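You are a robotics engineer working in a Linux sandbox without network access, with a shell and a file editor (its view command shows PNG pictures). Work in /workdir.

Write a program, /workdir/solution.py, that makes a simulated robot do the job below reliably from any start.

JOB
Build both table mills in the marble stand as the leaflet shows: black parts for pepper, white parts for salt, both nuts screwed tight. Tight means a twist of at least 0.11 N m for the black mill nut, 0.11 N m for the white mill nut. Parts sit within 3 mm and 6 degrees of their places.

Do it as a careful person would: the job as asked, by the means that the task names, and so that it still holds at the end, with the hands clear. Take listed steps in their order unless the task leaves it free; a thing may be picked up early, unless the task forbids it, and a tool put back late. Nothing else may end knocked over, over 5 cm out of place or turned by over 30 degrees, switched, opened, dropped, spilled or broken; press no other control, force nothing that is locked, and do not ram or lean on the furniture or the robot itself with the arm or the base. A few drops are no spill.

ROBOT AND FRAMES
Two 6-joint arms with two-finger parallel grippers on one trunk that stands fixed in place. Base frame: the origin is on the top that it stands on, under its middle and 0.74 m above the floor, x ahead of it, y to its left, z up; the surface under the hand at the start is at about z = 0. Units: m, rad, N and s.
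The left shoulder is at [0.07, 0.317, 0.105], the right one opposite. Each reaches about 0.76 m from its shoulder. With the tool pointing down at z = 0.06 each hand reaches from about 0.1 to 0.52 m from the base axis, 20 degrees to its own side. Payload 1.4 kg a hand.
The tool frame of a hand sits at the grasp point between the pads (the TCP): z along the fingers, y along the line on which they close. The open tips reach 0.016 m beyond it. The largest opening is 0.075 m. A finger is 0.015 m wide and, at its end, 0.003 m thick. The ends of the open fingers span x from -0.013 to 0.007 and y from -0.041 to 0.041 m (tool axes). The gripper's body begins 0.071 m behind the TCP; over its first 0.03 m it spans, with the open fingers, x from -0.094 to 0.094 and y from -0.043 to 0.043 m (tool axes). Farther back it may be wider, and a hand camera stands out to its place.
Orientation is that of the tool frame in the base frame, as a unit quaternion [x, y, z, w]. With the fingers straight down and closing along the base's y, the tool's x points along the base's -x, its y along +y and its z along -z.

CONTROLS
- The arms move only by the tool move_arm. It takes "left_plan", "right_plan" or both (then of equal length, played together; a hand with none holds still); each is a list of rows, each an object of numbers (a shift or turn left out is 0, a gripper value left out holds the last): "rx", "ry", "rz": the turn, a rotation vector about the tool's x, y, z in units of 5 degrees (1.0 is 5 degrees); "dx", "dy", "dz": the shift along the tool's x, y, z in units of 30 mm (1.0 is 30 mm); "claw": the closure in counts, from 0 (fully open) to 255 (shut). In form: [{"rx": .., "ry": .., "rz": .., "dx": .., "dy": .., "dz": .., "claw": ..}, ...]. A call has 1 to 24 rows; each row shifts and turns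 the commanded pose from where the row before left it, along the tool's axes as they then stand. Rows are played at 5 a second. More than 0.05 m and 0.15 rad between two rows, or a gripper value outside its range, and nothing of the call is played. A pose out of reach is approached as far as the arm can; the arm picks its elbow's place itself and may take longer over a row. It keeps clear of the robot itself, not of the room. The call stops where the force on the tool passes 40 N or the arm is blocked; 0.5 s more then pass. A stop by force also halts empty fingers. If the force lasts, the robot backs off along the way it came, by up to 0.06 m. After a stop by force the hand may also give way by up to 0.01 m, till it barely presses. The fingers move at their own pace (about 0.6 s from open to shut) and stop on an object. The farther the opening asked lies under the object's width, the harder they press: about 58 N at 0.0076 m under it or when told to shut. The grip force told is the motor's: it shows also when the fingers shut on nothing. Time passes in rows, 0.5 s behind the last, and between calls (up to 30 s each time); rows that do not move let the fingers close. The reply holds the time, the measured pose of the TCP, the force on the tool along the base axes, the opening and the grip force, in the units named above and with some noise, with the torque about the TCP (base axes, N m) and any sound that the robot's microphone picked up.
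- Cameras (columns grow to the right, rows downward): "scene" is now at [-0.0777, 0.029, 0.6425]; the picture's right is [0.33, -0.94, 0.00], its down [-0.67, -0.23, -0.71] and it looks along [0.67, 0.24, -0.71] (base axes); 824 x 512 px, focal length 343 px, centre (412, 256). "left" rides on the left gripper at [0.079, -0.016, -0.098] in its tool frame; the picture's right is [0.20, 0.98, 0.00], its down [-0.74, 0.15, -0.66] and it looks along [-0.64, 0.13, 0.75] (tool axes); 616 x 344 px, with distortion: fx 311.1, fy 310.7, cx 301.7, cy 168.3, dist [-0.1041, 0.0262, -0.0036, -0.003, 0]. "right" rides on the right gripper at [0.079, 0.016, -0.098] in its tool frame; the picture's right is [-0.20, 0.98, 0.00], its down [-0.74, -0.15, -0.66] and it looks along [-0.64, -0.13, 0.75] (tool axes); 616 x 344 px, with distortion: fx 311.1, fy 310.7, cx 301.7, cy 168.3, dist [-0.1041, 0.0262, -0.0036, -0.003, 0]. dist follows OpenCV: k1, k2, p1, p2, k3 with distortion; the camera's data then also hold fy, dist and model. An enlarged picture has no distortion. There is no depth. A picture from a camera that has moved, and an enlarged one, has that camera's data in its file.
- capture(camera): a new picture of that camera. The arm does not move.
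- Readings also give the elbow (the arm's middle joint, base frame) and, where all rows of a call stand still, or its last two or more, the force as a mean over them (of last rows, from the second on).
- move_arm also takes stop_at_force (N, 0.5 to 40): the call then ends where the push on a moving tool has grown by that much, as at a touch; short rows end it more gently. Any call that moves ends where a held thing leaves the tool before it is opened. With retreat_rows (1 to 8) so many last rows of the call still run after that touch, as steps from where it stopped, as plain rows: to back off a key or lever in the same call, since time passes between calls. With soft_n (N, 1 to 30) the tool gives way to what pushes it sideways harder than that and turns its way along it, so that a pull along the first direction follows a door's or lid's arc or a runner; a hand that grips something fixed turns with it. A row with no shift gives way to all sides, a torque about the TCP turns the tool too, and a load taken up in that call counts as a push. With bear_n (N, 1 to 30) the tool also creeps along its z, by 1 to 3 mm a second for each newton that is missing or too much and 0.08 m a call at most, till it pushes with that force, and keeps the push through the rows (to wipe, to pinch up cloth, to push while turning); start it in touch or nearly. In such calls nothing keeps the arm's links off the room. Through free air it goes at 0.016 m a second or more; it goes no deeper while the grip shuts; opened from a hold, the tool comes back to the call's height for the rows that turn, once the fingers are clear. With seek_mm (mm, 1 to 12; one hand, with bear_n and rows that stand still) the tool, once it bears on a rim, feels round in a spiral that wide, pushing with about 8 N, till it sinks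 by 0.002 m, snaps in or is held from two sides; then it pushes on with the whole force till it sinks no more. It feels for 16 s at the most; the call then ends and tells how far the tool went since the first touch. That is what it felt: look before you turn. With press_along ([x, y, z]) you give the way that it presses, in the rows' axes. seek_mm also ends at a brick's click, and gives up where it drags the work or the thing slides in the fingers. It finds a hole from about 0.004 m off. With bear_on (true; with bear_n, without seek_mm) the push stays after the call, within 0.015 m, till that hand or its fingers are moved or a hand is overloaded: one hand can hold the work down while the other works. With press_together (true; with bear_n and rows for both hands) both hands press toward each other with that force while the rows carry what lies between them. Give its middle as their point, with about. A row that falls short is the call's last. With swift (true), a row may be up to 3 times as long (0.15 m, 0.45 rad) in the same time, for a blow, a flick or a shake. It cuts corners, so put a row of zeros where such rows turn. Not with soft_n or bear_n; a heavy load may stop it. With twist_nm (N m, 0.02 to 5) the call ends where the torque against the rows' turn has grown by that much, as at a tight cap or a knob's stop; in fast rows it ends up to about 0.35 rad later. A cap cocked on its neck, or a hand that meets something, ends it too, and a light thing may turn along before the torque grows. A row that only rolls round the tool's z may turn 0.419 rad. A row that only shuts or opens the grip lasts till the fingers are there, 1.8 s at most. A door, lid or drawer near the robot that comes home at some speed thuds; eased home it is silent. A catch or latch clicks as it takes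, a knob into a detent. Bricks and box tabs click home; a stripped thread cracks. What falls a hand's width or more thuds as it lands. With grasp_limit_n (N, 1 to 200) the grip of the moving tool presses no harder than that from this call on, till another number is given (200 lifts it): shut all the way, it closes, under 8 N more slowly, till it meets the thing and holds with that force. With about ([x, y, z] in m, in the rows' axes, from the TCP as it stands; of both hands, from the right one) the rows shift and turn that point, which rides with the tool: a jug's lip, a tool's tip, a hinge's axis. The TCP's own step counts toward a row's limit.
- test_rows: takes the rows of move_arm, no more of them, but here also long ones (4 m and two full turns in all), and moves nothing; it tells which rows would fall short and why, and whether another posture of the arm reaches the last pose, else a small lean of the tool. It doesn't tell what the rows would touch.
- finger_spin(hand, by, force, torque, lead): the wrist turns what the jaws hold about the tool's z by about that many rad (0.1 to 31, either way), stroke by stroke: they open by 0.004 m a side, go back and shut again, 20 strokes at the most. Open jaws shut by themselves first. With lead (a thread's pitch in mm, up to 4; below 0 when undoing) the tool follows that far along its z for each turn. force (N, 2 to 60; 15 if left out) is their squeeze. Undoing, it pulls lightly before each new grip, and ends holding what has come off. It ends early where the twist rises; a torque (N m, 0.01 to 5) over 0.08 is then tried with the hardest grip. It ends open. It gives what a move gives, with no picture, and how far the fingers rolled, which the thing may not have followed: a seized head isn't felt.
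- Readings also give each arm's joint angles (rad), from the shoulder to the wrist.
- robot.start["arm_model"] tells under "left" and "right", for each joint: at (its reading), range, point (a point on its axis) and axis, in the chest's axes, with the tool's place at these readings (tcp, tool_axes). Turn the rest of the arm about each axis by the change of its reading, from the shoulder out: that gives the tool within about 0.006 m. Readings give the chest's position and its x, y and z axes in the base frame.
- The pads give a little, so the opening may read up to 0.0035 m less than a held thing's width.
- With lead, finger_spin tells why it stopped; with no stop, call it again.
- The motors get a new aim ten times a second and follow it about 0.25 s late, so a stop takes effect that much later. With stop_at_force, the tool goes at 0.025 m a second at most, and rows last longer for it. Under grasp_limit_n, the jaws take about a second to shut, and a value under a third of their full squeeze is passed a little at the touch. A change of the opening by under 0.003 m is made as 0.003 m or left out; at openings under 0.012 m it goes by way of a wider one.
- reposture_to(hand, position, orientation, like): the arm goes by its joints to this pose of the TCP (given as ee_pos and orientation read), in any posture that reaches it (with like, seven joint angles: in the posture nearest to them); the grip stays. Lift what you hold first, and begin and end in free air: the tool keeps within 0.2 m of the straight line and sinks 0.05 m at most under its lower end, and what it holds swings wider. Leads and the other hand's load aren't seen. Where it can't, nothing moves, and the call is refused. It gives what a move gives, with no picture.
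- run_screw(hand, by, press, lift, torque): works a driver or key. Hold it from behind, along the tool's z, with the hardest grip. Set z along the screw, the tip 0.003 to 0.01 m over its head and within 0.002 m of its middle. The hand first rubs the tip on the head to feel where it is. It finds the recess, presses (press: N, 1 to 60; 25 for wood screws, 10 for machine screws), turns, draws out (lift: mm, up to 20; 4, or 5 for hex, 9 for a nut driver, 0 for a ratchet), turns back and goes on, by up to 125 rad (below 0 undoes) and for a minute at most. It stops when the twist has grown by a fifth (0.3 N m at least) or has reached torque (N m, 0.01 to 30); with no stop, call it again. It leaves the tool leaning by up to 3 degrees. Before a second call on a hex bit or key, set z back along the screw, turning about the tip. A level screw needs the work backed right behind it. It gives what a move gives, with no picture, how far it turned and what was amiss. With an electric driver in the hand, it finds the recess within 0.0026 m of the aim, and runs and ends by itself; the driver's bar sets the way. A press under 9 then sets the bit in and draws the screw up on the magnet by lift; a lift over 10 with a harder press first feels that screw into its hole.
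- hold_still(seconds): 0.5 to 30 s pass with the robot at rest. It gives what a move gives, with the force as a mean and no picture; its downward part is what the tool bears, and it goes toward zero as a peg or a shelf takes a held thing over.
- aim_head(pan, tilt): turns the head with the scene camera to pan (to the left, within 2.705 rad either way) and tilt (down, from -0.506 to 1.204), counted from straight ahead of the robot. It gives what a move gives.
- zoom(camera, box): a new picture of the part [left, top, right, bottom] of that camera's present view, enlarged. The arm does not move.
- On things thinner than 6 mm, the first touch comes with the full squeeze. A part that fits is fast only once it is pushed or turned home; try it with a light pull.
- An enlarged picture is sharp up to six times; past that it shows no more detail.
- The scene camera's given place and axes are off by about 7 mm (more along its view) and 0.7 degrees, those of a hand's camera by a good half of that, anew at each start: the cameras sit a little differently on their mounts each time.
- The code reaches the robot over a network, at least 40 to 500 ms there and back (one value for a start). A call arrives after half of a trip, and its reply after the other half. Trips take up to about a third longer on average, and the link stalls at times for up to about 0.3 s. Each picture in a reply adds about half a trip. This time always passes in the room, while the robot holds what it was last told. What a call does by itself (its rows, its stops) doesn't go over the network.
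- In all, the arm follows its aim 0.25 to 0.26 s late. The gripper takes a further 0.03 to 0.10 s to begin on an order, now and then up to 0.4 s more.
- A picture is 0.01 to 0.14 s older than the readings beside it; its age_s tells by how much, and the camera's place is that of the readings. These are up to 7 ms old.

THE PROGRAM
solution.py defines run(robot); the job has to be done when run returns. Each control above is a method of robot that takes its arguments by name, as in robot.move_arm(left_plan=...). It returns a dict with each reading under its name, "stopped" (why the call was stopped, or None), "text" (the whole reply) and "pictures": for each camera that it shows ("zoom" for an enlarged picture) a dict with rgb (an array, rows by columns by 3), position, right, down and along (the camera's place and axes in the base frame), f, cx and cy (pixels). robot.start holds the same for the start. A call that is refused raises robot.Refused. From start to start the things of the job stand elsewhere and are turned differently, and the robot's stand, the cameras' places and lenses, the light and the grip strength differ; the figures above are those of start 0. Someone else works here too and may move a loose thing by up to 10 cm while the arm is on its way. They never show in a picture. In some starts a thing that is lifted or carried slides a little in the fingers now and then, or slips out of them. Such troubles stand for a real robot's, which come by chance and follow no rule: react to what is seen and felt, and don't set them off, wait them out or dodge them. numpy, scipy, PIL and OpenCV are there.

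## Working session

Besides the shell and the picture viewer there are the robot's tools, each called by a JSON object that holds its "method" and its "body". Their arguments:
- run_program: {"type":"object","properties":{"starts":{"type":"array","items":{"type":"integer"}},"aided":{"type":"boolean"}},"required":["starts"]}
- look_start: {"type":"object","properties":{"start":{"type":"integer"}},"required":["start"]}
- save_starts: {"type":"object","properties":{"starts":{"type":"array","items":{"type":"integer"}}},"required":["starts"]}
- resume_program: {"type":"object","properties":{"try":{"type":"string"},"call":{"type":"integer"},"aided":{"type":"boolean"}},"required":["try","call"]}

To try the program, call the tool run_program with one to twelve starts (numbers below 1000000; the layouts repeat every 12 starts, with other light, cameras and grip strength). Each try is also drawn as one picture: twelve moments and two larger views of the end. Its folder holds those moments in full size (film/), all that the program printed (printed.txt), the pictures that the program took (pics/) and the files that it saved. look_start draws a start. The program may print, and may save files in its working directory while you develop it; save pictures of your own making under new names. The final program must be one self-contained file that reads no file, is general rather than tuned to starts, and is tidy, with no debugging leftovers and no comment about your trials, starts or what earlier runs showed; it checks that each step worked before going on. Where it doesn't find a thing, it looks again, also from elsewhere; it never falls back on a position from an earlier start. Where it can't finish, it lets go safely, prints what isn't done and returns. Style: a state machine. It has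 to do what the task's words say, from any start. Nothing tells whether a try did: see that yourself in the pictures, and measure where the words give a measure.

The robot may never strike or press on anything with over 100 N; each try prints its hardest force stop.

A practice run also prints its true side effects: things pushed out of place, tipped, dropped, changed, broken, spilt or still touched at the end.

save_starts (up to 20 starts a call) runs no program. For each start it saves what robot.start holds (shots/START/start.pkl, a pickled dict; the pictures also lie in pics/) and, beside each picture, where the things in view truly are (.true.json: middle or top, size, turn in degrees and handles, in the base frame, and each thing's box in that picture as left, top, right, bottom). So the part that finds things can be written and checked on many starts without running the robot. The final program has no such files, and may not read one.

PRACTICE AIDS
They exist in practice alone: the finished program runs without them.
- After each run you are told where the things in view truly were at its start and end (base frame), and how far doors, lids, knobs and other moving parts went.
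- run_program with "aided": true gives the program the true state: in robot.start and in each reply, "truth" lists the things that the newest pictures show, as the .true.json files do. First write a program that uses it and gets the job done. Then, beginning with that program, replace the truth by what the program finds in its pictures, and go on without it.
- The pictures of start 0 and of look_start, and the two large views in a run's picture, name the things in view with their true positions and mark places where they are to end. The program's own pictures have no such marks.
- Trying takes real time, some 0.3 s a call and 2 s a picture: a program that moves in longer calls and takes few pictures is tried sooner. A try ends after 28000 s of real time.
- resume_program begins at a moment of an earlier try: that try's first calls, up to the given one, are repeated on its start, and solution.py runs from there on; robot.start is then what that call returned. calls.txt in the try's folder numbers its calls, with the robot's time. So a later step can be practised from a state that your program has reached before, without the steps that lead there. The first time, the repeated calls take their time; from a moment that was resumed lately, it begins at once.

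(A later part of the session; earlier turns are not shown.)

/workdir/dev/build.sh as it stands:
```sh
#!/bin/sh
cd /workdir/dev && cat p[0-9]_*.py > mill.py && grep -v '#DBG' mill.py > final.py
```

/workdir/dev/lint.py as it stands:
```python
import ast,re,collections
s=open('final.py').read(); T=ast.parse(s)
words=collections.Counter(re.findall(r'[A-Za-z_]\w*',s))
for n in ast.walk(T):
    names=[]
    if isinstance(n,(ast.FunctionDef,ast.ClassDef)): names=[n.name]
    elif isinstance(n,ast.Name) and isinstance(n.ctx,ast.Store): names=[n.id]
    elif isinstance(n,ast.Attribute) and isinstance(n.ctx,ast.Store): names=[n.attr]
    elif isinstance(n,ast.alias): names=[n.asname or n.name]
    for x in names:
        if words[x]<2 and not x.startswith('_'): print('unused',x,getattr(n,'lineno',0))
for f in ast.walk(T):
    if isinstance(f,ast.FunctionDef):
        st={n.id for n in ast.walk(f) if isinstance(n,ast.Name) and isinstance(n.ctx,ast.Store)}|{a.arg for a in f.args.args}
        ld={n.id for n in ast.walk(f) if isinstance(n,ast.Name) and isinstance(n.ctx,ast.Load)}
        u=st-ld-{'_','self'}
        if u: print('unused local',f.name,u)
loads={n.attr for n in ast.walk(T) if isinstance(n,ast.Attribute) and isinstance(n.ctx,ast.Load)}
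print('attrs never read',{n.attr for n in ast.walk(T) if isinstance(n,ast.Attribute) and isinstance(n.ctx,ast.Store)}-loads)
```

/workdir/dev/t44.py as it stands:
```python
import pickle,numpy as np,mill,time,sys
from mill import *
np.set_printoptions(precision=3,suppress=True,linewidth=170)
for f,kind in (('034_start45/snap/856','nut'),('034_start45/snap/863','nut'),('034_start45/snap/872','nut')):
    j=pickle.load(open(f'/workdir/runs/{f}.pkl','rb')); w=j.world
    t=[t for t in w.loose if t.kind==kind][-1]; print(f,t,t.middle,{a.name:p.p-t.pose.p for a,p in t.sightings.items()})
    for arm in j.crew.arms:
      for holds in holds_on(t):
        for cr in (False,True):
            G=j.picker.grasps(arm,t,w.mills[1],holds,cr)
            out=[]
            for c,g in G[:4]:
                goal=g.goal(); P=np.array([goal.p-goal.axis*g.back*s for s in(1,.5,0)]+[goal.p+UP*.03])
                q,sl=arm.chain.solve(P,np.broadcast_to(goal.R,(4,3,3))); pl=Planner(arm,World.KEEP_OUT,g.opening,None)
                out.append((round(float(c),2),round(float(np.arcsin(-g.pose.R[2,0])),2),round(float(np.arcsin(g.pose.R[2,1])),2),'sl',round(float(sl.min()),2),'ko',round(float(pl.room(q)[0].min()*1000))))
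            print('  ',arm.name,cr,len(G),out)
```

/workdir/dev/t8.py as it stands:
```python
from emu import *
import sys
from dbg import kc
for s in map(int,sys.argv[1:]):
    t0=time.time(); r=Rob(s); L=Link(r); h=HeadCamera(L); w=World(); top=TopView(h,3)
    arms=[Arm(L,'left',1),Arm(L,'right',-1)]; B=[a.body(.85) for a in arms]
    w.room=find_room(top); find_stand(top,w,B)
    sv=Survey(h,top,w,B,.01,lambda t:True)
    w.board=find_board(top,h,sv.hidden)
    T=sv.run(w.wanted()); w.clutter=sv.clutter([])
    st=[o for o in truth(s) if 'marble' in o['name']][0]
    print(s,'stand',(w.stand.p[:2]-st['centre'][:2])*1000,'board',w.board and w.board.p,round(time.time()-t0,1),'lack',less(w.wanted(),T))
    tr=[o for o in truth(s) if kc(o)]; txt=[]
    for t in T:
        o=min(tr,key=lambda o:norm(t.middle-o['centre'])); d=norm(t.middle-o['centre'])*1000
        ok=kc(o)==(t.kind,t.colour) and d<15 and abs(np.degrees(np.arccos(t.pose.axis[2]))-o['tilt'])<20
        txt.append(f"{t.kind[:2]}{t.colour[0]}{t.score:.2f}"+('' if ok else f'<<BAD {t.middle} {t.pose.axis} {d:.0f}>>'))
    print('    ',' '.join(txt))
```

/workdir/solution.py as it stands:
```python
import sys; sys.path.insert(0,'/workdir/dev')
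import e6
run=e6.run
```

```bash
cd /workdir/dev; sed -n 2500,2900p final.py
```

```text
    def peck(self, gauge, rise, shift, sink):
        """Lifts the part, shifts it and pushes it down; tells whether the force stopped that."""
        steps = [UP * rise * t for t in (0, 0.5, 1)] + [shift + UP * (rise - sink * t) for t in (0, 0, 0.4, 0.7, 1)]
        stopped = self.arm.play(self.arm.rows([self.arm.pose.shifted(step) for step in steps]), stop_at_force=self.SAFE)
        self.arm.check_load()
        gauge.read()
        return stopped

    def pass_gate(self, gauge, gate, play, aim):
        """Tries the part at a gate with short pushes, each time where it most likely gets through."""
        for _ in range(4):
            self.align(gauge, gate, aim.best(play), play)
            if play > 3 * MM:
                return
            rise, sink = 0.0, gauge.place.p[2] - gate + self.PUSH
            for _ in range(4):
                stopped = self.peck(gauge, rise, 0.8 * (aim.best(play) - gauge.spot), sink)
                passed = gauge.place.p[2] < gate - 0.002
                aim.note(gauge.spot, play, passed)
                if passed:
                    return
                if stopped:
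                    break
                rise = sink = self.PUSH + 0.004
            self.lift(gauge, 0.005 + self.PUSH * (not stopped))
        raise Trouble(f"the {gauge.kind} keeps catching on the {gauge.mill}")

    def lift(self, gauge, rise):
        self.arm.slide(self.arm.pose.shifted(UP * rise), step=0.004)
        gauge.read()

    def sight(self, gauge):
        """The first reading of the held part; one that goes onto a shaft needs two cameras."""
        for attempt in range(5):
            if attempt in (2, 4):
                self.watch(gauge)
            self.arm.check_load()
                gauge.read()
            if len(gauge.scores) > (gauge.kind != "jar"):
                return gauge.place
        raise Trouble(f"no two cameras see the {gauge.kind} over the {gauge.mill}")

    def insert(self, gauge):
        """Takes the part through its gates and down to where it is let go; higher if it has slid up in the fingers."""
        kind, aim, height = gauge.kind, Aim(), self.sight(gauge).p[2]
        for gate, play in GATES[kind]:
            if gate < height + 0.003:
                self.pass_gate(gauge, gate, play, aim)
        slid = np.clip(HOLDS[kind] - self.arm.grip.local(TIPS)[2], 0, 0.005) * (kind in ("spring", "cone"))
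        if gauge.place.p[2] > RELEASES[kind] + slid + 0.0015:
            goal = gauge.tool_for(RELEASES[kind] + slid - 0.001, (gauge.spot + aim.best(play)) / 2)
            self.arm.slide(goal, step=0.004, stop_at_force=12)

    def fit_in(self, gauge):
        arm, kind = self.arm, gauge.kind
        self.insert(gauge)
        if kind == "nut":
            self.start_thread(gauge)
        arm.let_go()
        gauge.mill.add(kind)
        if kind != "nut":
            arm.slide(arm.pose.shifted(-arm.pose.axis * 0.05), step=0.008)

    def seated(self, gauge, witnesses):
        """Whether a part sits in its place, rather than at a gate. At least this many cameras have to see it."""
        low = SEATS[gauge.kind]
        high, places = RELEASES["nut"] if gauge.kind == "nut" else low, {}
        for attempt in range(3):
            if attempt:
                self.watch(gauge)
            for height in [high] + [gate for gate, _ in GATES[gauge.kind] if gate > high + 0.005]:
                    if max(places, default=0.0) < 1.2 and gauge.read(resting=height) and len(gauge.scores) >= witnesses:
                        places[sum(gauge.scores) + 0.1 * (height == high)] = gauge.place
            if places:
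                place = gauge.place = places[max(places)]
                in_line = norm(place.p[:2]) < 0.004 and angle_between(place.axis, UP) < 0.1
                return in_line and low - 0.007 < place.p[2] < high + 0.003
        raise Gone(f"the {gauge.kind} is not seen on the {gauge.mill}")

    def arc(self, frame, angle, step):
        """The poses that turn the hand about the mill's axis."""
        return [self.arm.pose.turned(frame.axis * turn, frame.p)
                for turn in np.linspace(0, angle, int(abs(angle) / step) + 2)]

    def pressed_stroke(self, frame, press, twist):
        """Presses the held nut along the mill's axis and turns it; tells whether the twist stopped that at once."""
        arm, before = self.arm, self.arm.pose
        down = [float(v) for v in -frame.axis @ arm.pose.R]
        rows = arm.rows([arm.pose] * 5 + self.arc(frame, -self.SWING, 0.085))
        stopped = arm.play(rows, bear_n=press, press_along=down, twist_nm=twist)
        if not stopped:
            arm.slide(arm.pose.shifted(UP * press * 0.4 * MM))
        return stopped and norm(rotvec_of(arm.pose.R @ before.R.T)) < 0.35

    def start_thread(self, gauge):
        """Turns the nut onto its thread, and tries it with a light pull."""
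        self.pressed_stroke(gauge.frame, 5, 0.3)
        self.arm.check_load()
        self.arm.slide(self.arm.pose.shifted(UP * 0.004), step=0.002, stop_at_force=10)
        if gauge.read().p[2] > RELEASES["nut"] + 0.0015:
            raise Trouble(f"the nut did not take the thread of the {gauge.mill}")
        self.arm.slide(self.arm.pose.shifted(-UP * 0.003), step=0.002, stop_at_force=8)

    def aim_at_nut(self, gauge, height, axes):
        """Sets the open fingers round the nut; tells how high the nut is."""
        for _ in range(5):
            height = gauge.read(resting=height).p[2]
            goal = tips_at(gauge.frame.on_axis(height + self.NUT_HOLD), axes)
            miss = norm(goal.p - self.arm.pose.p)
            if miss > 0.0015:
                self.arm.slide(goal, step=0.005, stop_at_force=12 if miss > 0.004 else None)
            if miss < 0.004 and norm(goal.p - self.arm.pose.p) < 0.002:
                return height
        raise Trouble(f"the fingers do not get round the nut of the {gauge.mill}")

    def screw(self, mill):
        """Runs the nut down with light strokes; then presses, so that the jar holds, and turns till the twist rises."""
        self.crew.travel(self.arm, self.hover(mill, "nut", self.NUT_HOLD))
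        arm, gauge = self.arm, Gauge(self.crew, mill, "nut")
        arm.open(self.NUT_OPENING)
        heights = [gauge.read(resting=RELEASES["nut"] - 0.003).p[2]]
        axes = rot(turn_onto(UP, gauge.frame.axis)) @ arm.pose.R
        heights.append(self.aim_at_nut(gauge, heights[-1], axes))
        while heights[-1] > SEATS["nut"] + 0.0011 and (len(heights) < 8 or heights[-1] < heights[-7] - 0.0005):
            arc = self.arc(gauge.frame, -self.SWING, 0.146)
            rows = [arm.claw_row(0.0), *arm.rows(arc), arm.claw_row(self.NUT_OPENING), *arm.rows(arc[::-1])]
            arm.play(rows, grasp_limit_n=GRIP_FORCE)
            heights.append(self.aim_at_nut(gauge, heights[-1], axes))
        stops, nut = 0, Thing("nut", mill.colour, Pose(mill.well))
        for press in np.minimum(np.linspace(13, 25, 30), 19):
            arm.take(nut, gauge.frame * Pose(UP * heights[-1]), GRIP_FORCE + 10)
            stops = stops + 1 if self.pressed_stroke(gauge.frame, press, 0.33) else 0
            arm.open(self.NUT_OPENING)
            arm.load = None
            if stops == 2:
                if heights[-1] > SEATS["nut"] + 0.002:
                    raise Trouble(f"the nut of the {mill} jams above its seat")
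                arm.slide(arm.pose.shifted(0.04 * UP - 0.02 * arm.pose.axis), step=0.01)
                mill.tight = True
                return
            back = rotvec_of(axes @ arm.pose.R.T) @ gauge.frame.axis
            lift = UP * max(0.0, heights[-1] + self.NUT_HOLD + 0.002 - gauge.frame.local(arm.pose.point(TIPS))[2])
            arm.play(arm.rows([arm.pose] + [pose.shifted(lift) for pose in self.arc(gauge.frame, back, 0.146)]))
            heights.append(self.aim_at_nut(gauge, heights[-1], axes))
        raise Trouble(f"the nut of the {mill} does not get tight")

# ---------------------------------------------------------------------------------- the job

class Job:
    """The state machine: each state is a method that does its work and returns the next state."""

    MOST_TROUBLES = 24      # on one step

    def __init__(self, robot):
        self.crew = Crew(robot)
        self.world = self.crew.world
        self.scout, self.picker, self.fitter = Scout(self.crew), Picker(self.crew), Fitter(self.crew)
        self.mill = self.grasp = self.gauge = None      # what is being worked on, and how
        self.troubles = 0

    def run(self):
        state = self.wake
        while state and self.troubles <= self.MOST_TROUBLES:
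            self.picker.whim = 0.3 * max(self.troubles - 2, 0)
            try:
                state = state()
            except (Trouble, *UNRECKONABLE) as trouble:
                print(f"{state.__name__}: {trouble}")
                self.troubles += 1
                state = self.recover
        if state:
            self.give_up()

    def wake(self):
        self.crew.wake()
        return self.survey

    def survey(self):
        for arm in self.crew.arms:
            if not arm.load:
                self.crew.park(arm)
        self.scout.survey()
        return self.deliver if any(arm.load for arm in self.crew.arms) else self.choose

    def choose(self):
        """Takes the leaflet's steps in their order, each for both mills."""
        for arm in self.crew.arms:
            self.crew.park(arm)
        if not self.scout.unchanged():
            return self.survey
        mills = sorted(self.world.mills, key=lambda mill: -mill.well[1])
        for self.mill in mills:
            if not self.mill.checked:
                return self.check
            if not self.mill.needs() and not self.mill.tight:
                return self.screw
        if not self.world.wanted():
            return self.inspect
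        most = max(len(mill.needs()) for mill in mills)
        for self.mill in (mill for mill in mills if len(mill.needs()) == most):
            things = [thing for thing in self.world.loose if thing.label == self.mill.needs()[0]]
            if things:
                self.grasp, self.scout.lost_at = self.picker.choose(things, self.mill), things[0].middle
                if self.grasp is None:
                    self.world.loose = [thing for thing in self.world.loose if thing not in things]
                    raise Trouble(f"neither hand can get at the {things[0]}")
                return self.pick
        return self.search

    def search(self):
        kind, colour = self.mill.needs()[0]
        while not any(thing.label == (kind, colour) for thing in self.world.loose):
            if not self.scout.search():
                self.scout.mistaken.clear()
                self.troubles += 3
                raise Trouble(f"a {colour} {kind} is nowhere to be seen")
        return self.choose

    def pick(self):
        thing = self.grasp.thing
        self.scout.lost_at = thing.middle
        try:
            if self.grasp.stroke is not None:
                self.troubles += 1
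                self.picker.shove(self.grasp)
                return self.survey
            if self.picker.pick(self.grasp):
                return self.deliver
        except Gone:
            self.world.loose.remove(thing)
            self.scout.mistaken.append(thing)
            raise
        self.troubles += 1
        return self.choose

    def deliver(self):
        """Fits the part in; or, if this hand cannot do so as it holds it, stands it up for the left hand."""
        arm = next(arm for arm in self.crew.arms if arm.load)
        thing = arm.load
        fitting = arm is self.crew.left and thing.tries < 2
        berth = self.fitter.berth(self.mill, thing.kind, arm.grip) if fitting else None
        if berth is None:
            self.troubles += 1
            self.picker.put_down(arm)
            return self.survey
        thing.tries += 1
        self.gauge = self.fitter.approach(self.mill, thing.kind, berth)
        return self.fit_in

    def fit_in(self):
        self.fitter.fit_in(self.gauge)
        return self.check

    def check(self):
        """Looks whether the mill's newest part sits right; after a mishap, two cameras have to see it."""
        mill, kind, witnesses = self.mill, self.mill.parts[-1], 1 if self.gauge else 2
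        self.gauge = self.gauge or self.fitter.approach(mill, kind, self.fitter.hover(mill, kind, HOLDS[kind]))
        try:
            if not self.fitter.seated(self.gauge, witnesses):
                return self.regrip
        except Gone:
            mill.remove()
            raise
        print(f"the {kind} of the {mill} is in place")
        mill.checked, self.gauge, self.troubles = True, None, 0
        self.crew.park(self.crew.right)
        return self.screw if kind == "nut" else self.choose

    def regrip(self):
        """Takes hold of a part that sits wrongly on its mill, to fit it in again."""
        gauge, arm = self.gauge, self.crew.left
        print(f"the {gauge.kind} of the {self.mill} does not sit right")
        self.troubles += 2
        pose = gauge.frame * gauge.place
        grip = tips_at(pose.on_axis(HOLDS[gauge.kind]), arm.pose.R).inverse() * pose
        self.picker.close_in(arm, Thing(gauge.kind, self.mill.colour, pose), pose, grip, [(gauge.base, gauge.frame)])
        self.mill.remove()
        self.fitter.lift(gauge, 0.007)
        return self.fit_in

    def screw(self):
        self.fitter.screw(self.mill)
        print(f"the nut of the {self.mill} is tight")
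        self.troubles = 0
        return self.choose

    def inspect(self):
        """A last look from above, with both hands clear."""
        crooked = []
        for mill in self.world.mills:
            view = self.crew.head.look(mill.well + mill.shape.corners, 0.02)
            fit = Fit(view, mill.shape, Pose(mill.well), 0.005, 0.05, screens=[(STAND, self.world.stand)]).run()
            if fit.score < 0.4 or angle_between(fit.pose.axis, UP) > 0.1:
                crooked.append(f"not done: the {mill} does not seem to stand straight in its well")
        print("\n".join(crooked) or "both mills are built")

    def free_hand(self, arm):
        """Draws a hand out of where it was working; a part that it lost over a mill may have fallen into place."""
        tips = arm.pose.point(TIPS)
        mills = [mill for mill in self.world.mills if mill.well is not None]
        over = next((mill for mill in mills if norm((tips - mill.well)[:2]) < 0.03), None)
        if arm.load and not (arm.holding() and arm.load.label in self.mill.needs()):
            if over is self.mill and arm.load.label in over.needs():
                over.add(arm.load.kind)
            arm.let_go()
        if arm.load and over:
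            rise = over.well[2] + HOVERS[arm.load.kind] - (arm.pose * arm.grip).p[2]
            arm.slide(arm.pose.shifted(UP * max(rise, 0.0)), step=0.006)
        elif not arm.load and (over or tips[2] < 0.1):
            arm.slide(arm.pose.shifted(-arm.pose.axis * 0.05), step=0.008)

    def recover(self):
        self.gauge = None
        for arm in self.crew.arms:
            self.free_hand(arm)
        return self.survey if self.crew.head else self.wake

    def give_up(self):
        """Stands what the hands hold on the table, parks the arms and tells what is not done."""
        for arm in self.crew.arms:
            for step in (self.free_hand, self.picker.put_down, self.crew.park):
                try:
                    if arm.load or step != self.picker.put_down:
                        step(arm)
                except (Trouble, *UNRECKONABLE) as trouble:
                    print(trouble)
        for mill in self.world.mills:
            if mill.needs():
                print(f"not done: the {mill} lacks its {', '.join(kind for kind, _ in mill.needs())}")
            elif not mill.tight:
                print(f"not done: the nut of the {mill} is not tight")


def run(robot):
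    Job(robot).run()
```

```bash
cd /workdir/dev; for f in p2_vision p3_arm p4_world p5_survey p6_plan p7_scout p8_pick p9_fit p9_job; do echo "== $f"; head -3 $f.py | cat -A | cut -c1-60; done; tail -2 p1_base.py | cat -A | cut -c1-60; (time python t8.py 12 13 14 15 16 17 18 19 20 21 22 23) 2>&1 | tail -30
```

```text
== p2_vision
$
# ----------------------------------------------------------
$
== p3_arm
$
# ----------------------------------------------------------
$
== p4_world
$
# ----------------------------------------------------------
$
== p5_survey
$
# ----------------------------------------------------------
$
== p6_plan
$
# ----------------------------------------------------------
$
== p7_scout
$
# ----------------------------------------------------------
$
== p8_pick
$
# ----------------------------------------------------------
$
== p9_fit
$
# ----------------------------------------------------------
$
== p9_job
$
# ----------------------------------------------------------
$
ORIGIN = Pose(np.zeros(3))$
$
12 stand [3.  1.9] board [0.2 0.3 0. ] 21.2 lack []
     crs0.79 jaw0.87 crs0.74 cob0.87 cow0.89 nuw0.94 nub0.86 riw0.95 rib0.94 sps0.74 jab0.72 sps0.68
13 stand [3.2 3.1] board [0.2 0.4 0. ] 6.8 lack []
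     crs0.84 crs0.82 jab0.85 jaw0.89 cow0.84 cob0.75 nuw0.89 nub0.81 riw0.91 rib0.92 sps0.73 sps0.75
14 stand [1.6 1.1] board [ 0.2  0.4 -0. ] 21.3 lack [('nut', 'black'), ('spring', 'steel')]
     crs0.81 crs0.82 jaw0.91 nuw0.92 cow0.80 riw0.97 cob0.76 rib0.94 sps0.89 jab0.67
15 stand [1.2 0.6] board [ 0.2  0.3 -0. ] 7.4 lack []
     crs0.80 crs0.86 jaw0.88 jab0.75 nuw0.92 cob0.89 nub0.83 cow0.94 rib0.95 riw0.94 sps0.89 sps0.69
16 stand [0.4 0.6] board [ 0.2  0.2 -0. ] 8.7 lack []
     crs0.82 crs0.81 jab0.86 jaw0.86 nub0.83 cob0.87 cow0.89 nuw0.89 rib0.95 riw0.95 sps0.73 sps0.71
17 stand [0.9 0.4] board [ 0.2  0.3 -0. ] 9.1 lack []
     crs0.81 crs0.80 jaw0.88 jab0.76 nub0.78 nuw0.86 cow0.84 cob0.86 riw0.90 rib0.88 sps0.78 sps0.73
18 stand [ 0.1 -0.1] board [ 0.3  0.2 -0. ] 7.2 lack []
     crs0.88 jaw0.88 jab0.77 crs0.87 nuw0.88 nub0.86 cow0.89 cob0.89 riw0.97 rib0.98 sps0.74 sps0.77
19 stand [0.5 0. ] board [ 0.2  0.1 -0. ] 9.4 lack []
     crs0.86 crs0.85 jaw0.88 jab0.76 nub0.80 cob0.87 cow0.80 nuw0.87 riw0.93 rib0.91 sps0.87 sps0.68
20 stand [-0.6 -0.3] board [ 0.2  0.2 -0. ] 10.6 lack []
     crs0.86 crs0.83 jaw0.91 jab0.79 nuw0.91 cow0.89 nub0.80 cob0.91 riw0.96 rib0.98 sps0.78 sps0.62
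21 stand [ 0.1 -0.1] board [ 0.2  0.3 -0. ] 10.0 lack [('ring', 'white')]
     crs0.86 crs0.80 jaw0.88 jab0.77 nub0.82 cow0.86 cob0.77 nuw0.93 rib0.91 sps0.79 sps0.86
22 stand [2.6 2.2] board [ 0.2  0.3 -0. ] 6.6 lack []
     crs0.80 crs0.83 jab0.83 jaw0.85 nuw0.87 cob0.90 nub0.83 cow0.87 rib0.90 riw0.95 sps0.74 sps0.74
23 stand [2.5 1.3] board [ 0.2  0.3 -0. ] 10.1 lack [('ring', 'white')]
     crs0.75 crs0.84 jaw0.87 jab0.76 nub0.85 cow0.86 cob0.87 rib0.98 nuw0.86 sps0.76 sps0.79

real	2m9.135s
user	2m5.429s
sys	0m2.451s
```

```bash
cd /workdir/dev; for f in p3_arm p4_world p5_survey p6_plan p7_scout p8_pick p9_fit p9_job; do sed -i '1i\\' $f.py; done; sh build.sh; grep -n -B3 '^# -----' final.py | cut -c1-70 | head -70; python lint.py; python t42.py 2>&1 | tail -20; python t44.py 2>&1 | tail -12; python t35.py 2>&1 | tail -12; cat stub_inject.py; cat stub.py
```

```text
28-UNRECKONABLE = (ValueError, IndexError, QhullError, cv2.error)     
29-
30-
31:# -----------------------------------------------------------------
--
129-ORIGIN = Pose(np.zeros(3))
130-
131-
132:# ----------------------------------------------------------------
--
222-        return self.edge_worth(across, along), norm(across)
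223-
224-
225:# ----------------------------------------------------------------
--
483-SEATS = {"jar": 0.0, "spring": 0.096, "ring": 0.096, "cone": 0.112
484-
485-
486:# ----------------------------------------------------------------
--
645-    return max(fits, key=lambda fit: fit.score)
646-
647-
648:# ----------------------------------------------------------------
--
995-        self.load = None
996-
997-
998:# ----------------------------------------------------------------
--
1170-    return gaps.reshape(centres.shape[:-1]).min(axis=-1)
1171-
1172-
1173:# ---------------------------------------------------------------
--
1572-                for outline in self.top.patches(mask, 150) if sel
1573-
1574-
1575:# ---------------------------------------------------------------
--
1728-        self.head = HeadCamera(self.link)
1729-
1730-
1731:# ---------------------------------------------------------------
--
1838-        return True
1839-
1840-
1841:# ---------------------------------------------------------------
--
2219-        self.world.replace(None, thing)
2220-
2221-
2222:# ---------------------------------------------------------------
--
2653-        raise Trouble(f"the nut of the {mill} does not get tight"
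2654-
2655-
2656:# ---------------------------------------------------------------
unused local try_out {'lying', 'kinds'}
attrs never read set()
036_start57/snap/874 steel crown [0.138 0.33  0.027] [-0.998 -0.058  0.   ] board [ 0.183  0.288 -0.002] near [('white nut', array([0.116, 0.21 , 0.008]))] []
   left (np.float64(0.025), np.float64(0.025)) True 1 0.4 [(10.13, -0.21, -0.5, 0.028)]
   push left 6 1.1 [(5.07, array([0.   , 0.055, 0.   ]), -0.33, -0.28), (5.18, array([0.   , 0.055, 0.   ]), -0.15, -0.41), (5.34, array([0.   , 0.055, 0.   ]), -0.28, -0.34)]
   push right 0 0.7 []
036_start57/snap/913 steel crown [0.138 0.329 0.027] [ 0.997  0.074 -0.   ] board [ 0.183  0.288 -0.002] near [('white nut', array([0.116, 0.21 , 0.008]))] []
   left (np.float64(0.025), np.float64(0.025)) True 1 0.3 [(6.49, -0.22, -0.5, 0.022)]
   push left 4 1.0 [(5.36, array([0.   , 0.085, 0.   ]), -0.27, -0.36), (6.48, array([-0.021,  0.118,  0.   ]), -0.24, -0.23), (6.65, array([0.   , 0.085, 0.   ]), -0.12, -0.33)]
   push right 0 0.6 []
036_start49/snap/525 white jar [0.133 0.285 0.036] [-0.069  0.997 -0.042] board [ 0.196  0.387 -0.   ] near [('black cone', array([0.237, 0.188, 0.01 ]))] []
   left (0.122, 0.138) True 7 0.5 [(4.08, -0.4, 0.29, 0.134), (4.38, -0.29, 0.37, 0.135), (4.85, -0.11, 0.47, 0.137)]
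   push left 12 0.9 [(4.41, array([ 0.01 , -0.054,  0.   ]), -0.42, 0.32), (4.42, array([ 0.015, -0.084,  0.   ]), 0.04, 0.57), (4.52, array([ 0.021, -0.118,  0.   ]), -0.02, 0.52)]
   push right 10 0.7 [(4.47, array([0.021, 0.118, 0.   ]), 0.42, 0.72), (4.73, array([0.021, 0.118, 0.   ]), 0.45, 0.7), (4.88, array([0.021, 0.118, 0.   ]), 0.41, 0.77)]
036_start49/snap/698 white jar [0.127 0.277 0.039] [-0.155  0.939 -0.307] board [ 0.196  0.387 -0.   ] near [('black cone', array([0.237, 0.188, 0.01 ]))] []
   push left 15 0.9 [(5.57, array([-0.  , -0.12,  0.  ]), -0.26, -0.34), (5.67, array([ 0.015, -0.084,  0.   ]), -0.14, 0.47), (5.71, array([0.029, 0.08 , 0.   ]), -0.23, 0.45)]
   right (0.03, 0.078) True 2 0.3 [(11.92, 0.56, 0.5, 0.04), (12.18, 0.68, 0.5, 0.042)]
   push right 24 0.9 [(5.05, array([0.029, 0.08 , 0.   ]), -0.08, 0.69), (5.1, array([0.029, 0.08 , 0.   ]), -0.07, 0.64), (5.14, array([0.029, 0.08 , 0.   ]), 0.36, 0.78)]
   right False 1 [(4.63, 0.65, -0.0, 'sl', 0.62, 'ko', -2)]
   right True 30 [(3.72, 0.76, -0.0, 'sl', 0.28, 'ko', 11), (3.76, 0.74, 0.0, 'sl', 0.57, 'ko', 6), (3.78, 0.8, 0.03, 'sl', 0.79, 'ko', 6), (3.93, 0.65, -0.14, 'sl', 0.37, 'ko', 9)]
034_start45/snap/863 white nut [0.116 0.209 0.008] {'left': array([-0.007, -0.01 ,  0.003])}
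   left False 1 [(8.03, 0.1, 0.0, 'sl', 0.19, 'ko', -6)]
   left True 30 [(5.07, -0.31, 0.01, 'sl', 0.23, 'ko', 6), (5.14, -0.33, 0.04, 'sl', 0.22, 'ko', 10), (5.28, -0.38, 0.05, 'sl', 0.2, 'ko', 13), (5.45, -0.35, -0.0, 'sl', 0.21, 'ko', 7)]
   right False 0 []
   right True 0 []
034_start45/snap/872 white nut [0.116 0.209 0.008] {'left': array([-0.007, -0.01 ,  0.003]), 'right': array([-0.006,  0.009,  0.017])}
   left False 0 []
   left True 0 []
   right False 0 []
   right True 30 [(5.91, 0.59, -0.21, 'sl', 0.46, 'ko', 7), (6.04, 0.71, -0.11, 'sl', 0.44, 'ko', 7), (6.07, 0.79, -0.01, 'sl', 0.49, 'ko', 5), (6.11, 0.54, -0.28, 'sl', 0.31, 'ko', 5)]
027_start0/snap/40 black jar [ 0.526 -0.119  0.074] [0. 0. 1.]
   left (0.076, 0.076) False 0 0.0 []
   left (0.076, 0.076) True 6 0.1 [(2.4, 0.75, 0.0, 0.076), (2.43, 0.75, -0.0, 0.076), (2.44, 0.76, 0.0, 0.076)]
   right (0.076, 0.076) False 17 0.1 [(1.65, 0.5, 0.0, 0.076), (1.69, 0.5, 0.0, 0.076), (1.69, 0.5, 0.0, 0.076)]
   right (0.076, 0.076) True 30 0.3 [(2.15, 0.5, 0.0, 0.076), (2.18, 0.5, 0.0, 0.076), (2.19, 0.5, 0.0, 0.076)]
   push 0 0.4 []
027_start0/snap/40 steel spring [0.492 0.375 0.008] [0. 0. 1.]
   left (0.011, 0.011) False 30 0.2 [(0.0, 0.35, 0.0, 0.011), (0.04, 0.35, 0.0, 0.011), (0.04, 0.35, 0.0, 0.011)]
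   left (0.011, 0.011) True 30 0.4 [(0.55, 0.33, 0.0, 0.011), (0.55, 0.34, 0.0, 0.011), (0.56, 0.35, 0.0, 0.011)]
   right (0.011, 0.011) False 0 0.0 []
   right (0.011, 0.011) True 0 0.0 []
   push 30 1.2 [(-0.38, array([-0.019, -0.052,  0.   ])), (-0.37, array([-0.019, -0.052,  0.   ])), (-0.36, array([-0.019, -0.052,  0.   ]))]
import sys; sys.path.insert(0,'/workdir/dev')
import mill, dbg, traceback, resource
dbg.OPT.update(pkl=False,snap=True,cap=2400,drop={k:.3 for k in mill.STEPS},most={k:1 for k in mill.STEPS},only_to_mill=False,share=(.1,1.))
def run(robot):
    try: mill.run(robot)
    except Exception as e: dbg.print(traceback.format_exc()); print(repr(e))
    finally: dbg.print(dbg.now(),resource.getrusage(resource.RUSAGE_SELF).ru_maxrss//1024,'MB END')
import sys; sys.path.insert(0,'/workdir/dev')
import mill, dbg, traceback
dbg.OPT.update(pkl=True,snap=True,cap=2200)
def run(robot):
    try: mill.run(robot)
    except Exception as e: dbg.print(traceback.format_exc()); print(repr(e))
    finally: dbg.print(dbg.now(),'END')
```

```bash
cd /workdir/dev; cat dbg.py; cat sm.py; cat jl.sh; cat g.sh; cat rs.sh
```

```text
"""dev hooks: prints states, fits and truth; saves overlays."""
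import time, pickle, numpy as np, cv2, mill, traceback, os
from mill import *
np.set_printoptions(precision=1,suppress=True,linewidth=190)
import builtins
LOGF=open('log.txt','w')
def print(*a,**k): builtins.print(*a,**k,file=LOGF,flush=True)
mill.print=print
REF=[]; T={}; LINK=[None]; NC=[0]; PIC=[0]; OPT=dict(overlay=True,pkl=False,verbose=True)
NAME={'peppercorn jar':('jar','black'),'rock salt jar':('jar','white')}
def kc(o):
    n=o['name'].split()
    if o['name'] in NAME: return NAME[o['name']]
    if n[-1] in STEPS and 'thumb' not in n: return n[-1],'steel' if n[-1] in STEEL else n[0]
_call=Link.call
def call(self,control,**a):
    LINK[0]=self; NC[0]+=1
    if NC[0]>OPT.get('cap',1e9): raise RuntimeError('cap')
    r=_call(self,control,**a)
    if control in('zoom','capture'):
        T['last']=r.get('truth')
        if 'all' in T: T['all'].update({(o['name'],tuple(np.round(o['centre'],2))):o for o in r.get('truth') or []})
    elif control!='test_rows' and any(w in r.get('text','') for w in('reach','meet','thud','crack','click')):
        print('   !',NC[0],[l for l in r['text'].split('\n') if any(w in l for w in('reach','meet','thud','crack','click'))])
    if control=='move_arm' and r.get('stopped') and OPT['verbose']:
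        h='left' if 'left_plan' in a else 'right'
        print('      stop',NC[0],r['stopped'][11:].replace('(left hand)','')[:34],np.array(r[h+'_wrist_force']))
    return r
Link.call=call
def now(): return f"[{NC[0]} t{LINK[0].readings.get('time',0):.0f} cpu{time.process_time():.0f}]" if LINK[0] else '[]'
def draw(view,fits,txt):
    if not OPT['overlay']: return
    im=(255*(view.rgb[:,:,::-1]/255.)**(1/1.4)).astype(np.uint8).copy()
    for k,f in enumerate(fits):
        if f is None: continue
        for u in view.project(f.edges(f.pose)[0]):
            x,y=int(round(u[0])),int(round(u[1]))
            if 0<=x<im.shape[1]-1 and 0<=y<im.shape[0]-1: im[y:y+2,x:x+2]=[(0,255,0),(255,0,255),(0,255,255)][k%3]
    cv2.putText(im,f'{NC[0]} {txt}',(4,14),0,.5,(255,255,0)); os.makedirs('ov',exist_ok=True); cv2.imwrite(f'ov/{NC[0]:04d}_{PIC[0]}.jpg',im,[cv2.IMWRITE_JPEG_QUALITY,88]); PIC[0]+=1
    if OPT['pkl']: pickle.dump(dict(rgb=view.rgb.astype(np.uint8),eye=view.eye,axes=view.axes,f=view.f,centre=view.centre,truth=T.get('last'),poses=[f and (f.guess.p,f.guess.R,f.pose.p,f.pose.R) for f in fits],txt=txt),open(f'ov/{NC[0]:04d}_{PIC[0]-1}.pkl','wb'))
def wrap_method(cls,name):
    def deco(f):
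        old=getattr(cls,name)
        def new(self,*a,**k): return f(old,self,*a,**k)
        new.__name__=name; setattr(cls,name,new)
    return deco
for st in 'wake survey choose search pick deliver fit_in check regrip screw inspect recover give_up'.split():
    @wrap_method(Job,st)
    def _(old,self,st=st):
        if st not in('choose','fit_in','check'): print(now(),st.upper(),*( [(g:=self.grasp).arm.name,g.thing,g.thing.middle*1000,'lying' if g.thing.lying else '' if g.thing.upright else 'upside', 'lean',round(np.arcsin(-g.pose.R[2,0]),2),'side',round(np.arcsin(g.pose.R[2,1]),2),'open',round(g.opening,3),'hold',round(g.thing.pose.local(g.pose.point(TIPS))[2],3)] if st=='pick' else []))
        r=old(self)
        if st in('survey','search'):
            w=self.world
            print('    stand',w.stand.p[:2]*1000,np.degrees(bearing(w.stand.R[:,0])).round(),'lack',less(w.wanted(),w.loose),'clutter',len(w.clutter),' '.join(f"{t.kind[:2]}{t.colour[0]}{t.score:.2f}{'' if t.upright else 'L' if t.lying else 'U'}" for t in w.loose))
        return r
def true_rel(g):
    L=T.get('last')
    if not L: return None
    jars=[o for o in L if kc(o)==('jar',g.mill.colour)]
    parts=[o for o in L if kc(o) and kc(o)[0]==g.kind]
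    if g.kind=='jar':
        st=[o for o in L if o['name']=='marble mill stand']
        if not st or not jars: return None
        S=Pose(at_height(st[0]['centre'],0),rot(UP*np.radians(st[0]['yaw'])))
        W=min((S.point(w*vec(1,s,1)) for w in WELLS for s in(1,-1)),key=lambda w:norm(w-g.mill.well))
        return np.r_[(np.array(jars[0]['centre'])-W-UP*.074)*1000,jars[0]['tilt']]
    if not jars or not parts: return None
    j=np.array(jars[0]['centre']); o=min(parts,key=lambda o:norm(np.array(o['centre'])-j-UP*.08))
    return np.r_[(np.array(o['centre'])-j+UP*(.074-g.part.height/2))*1000,o['tilt'],jars[0]['tilt']]
@wrap_method(Gauge,'find_mill')
def _(old,self,camera,expected):
    r=old(self,camera,expected)
    if r is None: print('      no mill in',camera.name,NC[0])
    return r
def log(self,camera,base,part):
    hand=self.__dict__.pop('hand',None)
    if base: draw(base.view,[base,part and (part if part.view is base.view else None)] if hand is None else [base,part,hand],f'{camera.name} {self.kind} {base.score:.2f} {part.score if part else 0:.2f}')
    self.txt=getattr(self,'txt','')
    if base and part:
        p=base.pose.inverse()*part.pose
        self.txt+=f' {camera.name[0]}{p.on_axis(self.part.height/2)*1000-UP*self.part.height*500}{base.score:.2f}/{part.score:.2f}'
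        if hand: self.txt+=f' h{hand.score:.2f}{(base.pose.local(part.guess.on_axis(self.part.height/2))-UP*self.part.height/2)*1000}'
    elif base: self.txt+=f' {camera.name[0]} nopart'
    t=true_rel(self)
    if t is not None: self.tr=t
Gauge.log=log
@wrap_method(Gauge,'read')
def _(old,self,resting=None):
    self.txt=''; self.tr=None; e=self.expected() if resting is None else None
    p=old(self,resting)
    if e: self.txt+=f' e{e.on_axis(self.part.height/2)*1000-UP*self.part.height*500}'
    if OPT['verbose']: print('     ',NC[0],'G',p.on_axis(self.part.height/2)*1000-UP*self.part.height*500,f'{np.degrees(angle_between(p.axis,UP)):.1f}','true',self.tr,self.txt)
    return p
@wrap_method(Picker,'recognise')
def _(old,self,arm,thing):
    try: return old(self,arm,thing)
    finally:
        F=self.fits
        draw(F[0][1].view,[F[0][1]],f'recog {F[0][0]} {F[0][1].score:.2f}')
        print('    recog',NC[0],' '.join(f"{k}{f.pose.axis[2]:+.1f}:{f.score:.2f}/{f.evidence:.2f}" for k,f in F[:4]),'pale',round(F[0][1].paleness(),2),'det',round(F[0][1].detail().mean(),2),'off',(F[0][1].pose.on_axis(F[0][1].shape.height/2)-thing.middle)*1000)
@wrap_method(Picker,'look')
def _(old,self,arm,shape,guess,*a,**k):
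    f=old(self,arm,shape,guess,*a,**k); draw(f.view,[f],f'look {f.score:.2f}')
    if OPT['verbose']: print('      look',NC[0],f'{f.score:.2f} d{f.detail().mean():.1f}',arm.pose.local(f.pose.p)*1000)
    return f
@wrap_method(Arm,'review_grip')
def _(old,self,*a):
    g=self.grip; f=old(self,*a)
    if f: draw(f.view,[f],f'grip {f.score:.2f}')
    if OPT['verbose'] and (not a or not f or norm(g.p-self.grip.p)>.0015): print('      grip',NC[0],g.p*1000,'->',self.grip.p*1000,self.grip.axis,'w',self.opening,f and round(f.score,2))
    return f
def relyaw():
    L=T.get('last') or []; N=[o for o in L if kc(o) and kc(o)[0]=='nut' and o['centre'][2]>.1]
    return [(o['name'][0],(o['yaw']-j['yaw'])%360,j['yaw']) for o in N for j in L if kc(j)==('jar',kc(o)[1])]
Fitter.report=lambda self,h,firm,stopped: print('    stroke',NC[0],round(h*1000,2),round(firm),stopped,round(getattr(self,'turned',0),2),self.arm.reading('wrist_force'),self.arm.reading('wrist_torque').tolist(),relyaw())
@wrap_method(Scout,'search')
def _(old,self):
    n=len(self.blind); t=time.process_time(); r=old(self); print('    search',NC[0],r,n,'->',len(self.blind),[str(t) for t in self.world.loose[-2:]],round(time.process_time()-t,1)); return r
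# ---- snapshots for resume
@wrap_method(Job,'choose')
def _(old,self):
    L=self.crew.link; r,L.robot=L.robot,None; rd=L.readings; L.readings={k:v for k,v in rd.items() if k not in('pictures','arm_model')}
    g,self.scout.last_glance=self.scout.last_glance,None
    os.makedirs('snap',exist_ok=True)
    ft,self.scout.first_tones=self.scout.first_tones,None
    if not os.path.exists('snap/first.npy') and ft is not None: np.save('snap/first.npy',ft.astype(np.float16))
    if OPT.get('snap') and 'wake' not in self.__dict__: pickle.dump(self,open(f'snap/{NC[0]}.pkl','wb'))
    L.robot=r; L.readings=rd; self.scout.last_glance=g; self.scout.first_tones=ft
    return old(self)
def resume(robot,run,n,state='choose'):
    import glob
    job=pickle.load(open(glob.glob(f'/workdir/runs/{run}*/snap/{n}.pkl')[0],'rb')); job.crew.link.robot=robot; NC[0]=n; LINK[0]=job.crew.link
    F=glob.glob(f'/workdir/runs/{run}*/snap/first.npy'); job.scout.first_tones=np.load(F[0]).astype(np.float32) if F else None
    job.scout.unchanged=lambda: (job.scout.__dict__.pop('unchanged'),setattr(job.scout,'last_glance',job.scout.glance()),True)[2]
    job.wake=getattr(job,state); Job.run(job)
@wrap_method(Aim,'note')
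def _(old,self,spot,play,passed):
    old(self,spot,play,passed); print('      peck',NC[0],'ok' if passed else 'MISS',spot[:2]*1000,'play',round(play*1000,2),'next',self.best(play)[:2]*1000)
@wrap_method(Picker,'shove')
def _(old,self,thing):
    print('    shove',thing.thing,thing.stroke*1000); return old(self,thing)
@wrap_method(Arm,'reaches')
def _(old,self,poses):
    r=old(self,poses)
    if not r: REF.append(self.name[0])
    elif REF: print('    refused',NC[0],''.join(REF)); REF.clear()
    return r
@wrap_method(Fitter,'watch')
def _(old,self,gauge):
    old(self,gauge)
    if len(gauge.vantages)!=1: print('    watch',NC[0],[c.name for c in gauge.cameras],len(gauge.vantages))
@wrap_method(HandCamera,'with_bearings')
def _(old,self,*a):
    c=old(self,*a); print('    bearings',NC[0],self.name,np.degrees(rotvec_of(c.error.R))); return c


# ---- fault injection: OPT['drop']={kind:probability}; drops the load somewhere along the carry
RNG=np.random.default_rng(); DROPS={}
@wrap_method(Arm,'sweep')
def _(old,self,postures):
    t=self.load
    if t is None or RNG.random()>=OPT.get('drop',{}).get(t.kind,0) or DROPS.get(t.kind,0)>=OPT.get('most',{}).get(t.kind,2) or (OPT.get('only_to_mill') and not T.get('to_mill')): return old(self,postures)
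    DROPS[t.kind]=DROPS.get(t.kind,0)+1
    rows=[]; self.play=lambda r: rows.extend(r); old(self,postures); del self.play
    n=max(1,int(len(rows)*RNG.uniform(*OPT.get('share',(.1,1.0))))); rows=rows[:n]
    k=max(0,n-3); rows[k]=dict(rows[k],**self.claw_row(min(self.opening+.012,.075)))
    try: self.play(rows)
    except Trouble: pass
    print('  INJECT',NC[0],t,'row',n,'at',self.pose.p*1000); self.link.call('hold_still',seconds=1.0); self.play([self.claw_row(0)])
    raise Trouble('injected: the held thing left the tool')
@wrap_method(Fitter,'approach')
def _(old,self,*a):
    T['to_mill']=True
    try: return old(self,*a)
    finally: T['to_mill']=False
@wrap_method(Survey,'run_on_changes')
def _(old,self,*a):
    n=len(self.things); old(self,*a); print('    changes',NC[0],[(str(t),round(float(t.score),2),t.middle*1000,t.pose.axis) for t in self.things[n:]])
@wrap_method(Scout,'survey')
def _(old,self):
    T['all']={}; old(self)
    odd=[o for o in T['all'].values() if kc(o) and o['centre'][2]<.08 and not any((t.kind,t.colour)==kc(o) and norm(t.middle-o['centre'])<.02 and abs(np.degrees(np.arccos(np.clip(t.pose.axis[2],-1,1)))-o['tilt'])%180<30 for t in self.world.loose)]
    if odd: print('    UNMATCHED',[(o['name'],np.array(o['centre'])*1000,o['tilt']) for o in odd])
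    T.pop('all')

@wrap_method(Job,'pick')
def _(old,self):
    if self.grasp.thing.kind==OPT.get('until'): raise RuntimeError('until')
    return old(self)
"""sm.py RUN : one line per insertion + troubles"""
import sys,glob,re
for f in sorted(glob.glob(f'/workdir/runs/{sys.argv[1]}*/log.txt') or glob.glob(f'/workdir/runs/{sys.argv[1]}*/printed.txt')):
    L=open(f).read().split('\n'); out=[]; pk=''; reads=0; st=[]; t=''; err=[]
    for l in L:
        s=l.strip()
        m=re.match(r'\[(\d+) t(\d+) cpu(\d+)\]',s)
        if m: t=m.group(1)
        if s.startswith('peck'): pk+='o' if ' ok ' in s else 'x'
        elif re.match(r'\d+ G',s):
            reads+=1; m=re.match(r'\d+ G \[(.*?)\].*?true \[(.*?)\]',s)
            if m:
                a,b=[[float(v) for v in g.split()] for g in m.groups()]; err.append(((a[0]-b[0])**2+(a[1]-b[1])**2)**.5)
        elif s.startswith('stroke'): st.append(s.split())
        elif s.endswith('is in place'):
            e=sorted(err[-4:]); out.append(f"{s.split()[1][:2]}{s.split()[4][0]}:{pk}/{reads}"+(f"e{e[len(e)//2]:.1f}" if e else '')); pk='';reads=0; err=[]
        elif s.endswith('is tight'):
            out.append(f"tight({sum(x[3]=='0' for x in st)}+{','.join(x[5][1:] if x[5][0]=='0' else x[5][:3] for x in st if x[3]!='0')} h{st[-1][2]})"); st=[];reads=0;err=[]
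        elif re.match(r'(\w+: |not done|Traceback|\w+Error|both mills|shove|watch|the .* does not sit)',s): out.append(f'\n   @{t} {pk} {s[:90]}\n  '); pk=''
        elif s.startswith('!'): out.append('\n   '+s[:100]+'\n  ')
        elif s.startswith('refused'): out.append('R%d'%len(s.split()[2]))
        elif s.startswith('search'): out.append('S'+s.split()[1])
        elif s.endswith('END'): out.append(s)
    print(f.split('/')[-2],' '.join(out).replace('\n   \n','\n'))
#!/bin/sh
# jl.sh RUN [cols] [max]: recovery-related lines
grep -E "PICK|INJECT|UNMATCH|changes|recog|^[a-z_]+: |shove|in place|search |Error|END|does not|not done|refused" /workdir/runs/$1*/log.txt | sed 's/  */ /g; s/\[ /[/g; s/ \]/]/g; s/array//g; s/cpu[0-9]*//; s/ side -*0.0 / /' | awk '/^ search/{if(!s)printf " S"; printf " %s",$2; s=1; next}{if(s)print ""; s=0; print}' | cut -c1-${2:-150} | head -${3:-60}
#!/bin/sh
# g.sh RUN from to [cols]: compact log between call numbers
awk -v a=$2 -v b=$3 '{n=$1; if($1=="stop"||$1=="look"||$1=="grip"||$1=="stroke"||$1=="recog"||$1=="!"||$1=="search"||$1=="peck")n=$2; gsub(/\[/,"",n); if(n+0>0)c=n+0; if(c>=a&&c<=b)print}' /workdir/runs/$1*/log.txt | sed 's/  */ /g; s/\[ /[/g; s/ \]/]/g; s/the force on the tool chan/F/' | cut -c1-${4:-150}
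#!/bin/sh
# rs.sh RUN N [extra OPT] : writes a resume stub
cat > /workdir/solution.py <<F
import sys; sys.path.insert(0,'/workdir/dev')
import mill, dbg, traceback
dbg.OPT.update(pkl=True,snap=True,cap=$2+${4:-700},$3)
def run(robot):
    try: dbg.resume(robot,'$1',$2)
    except Exception as e: dbg.print(traceback.format_exc()); print(repr(e))
    finally: dbg.print(dbg.now(),'END')
F
```

```bash
cd /workdir; cp dev/stub_inject.py solution.py
```

```text
(no output)
```

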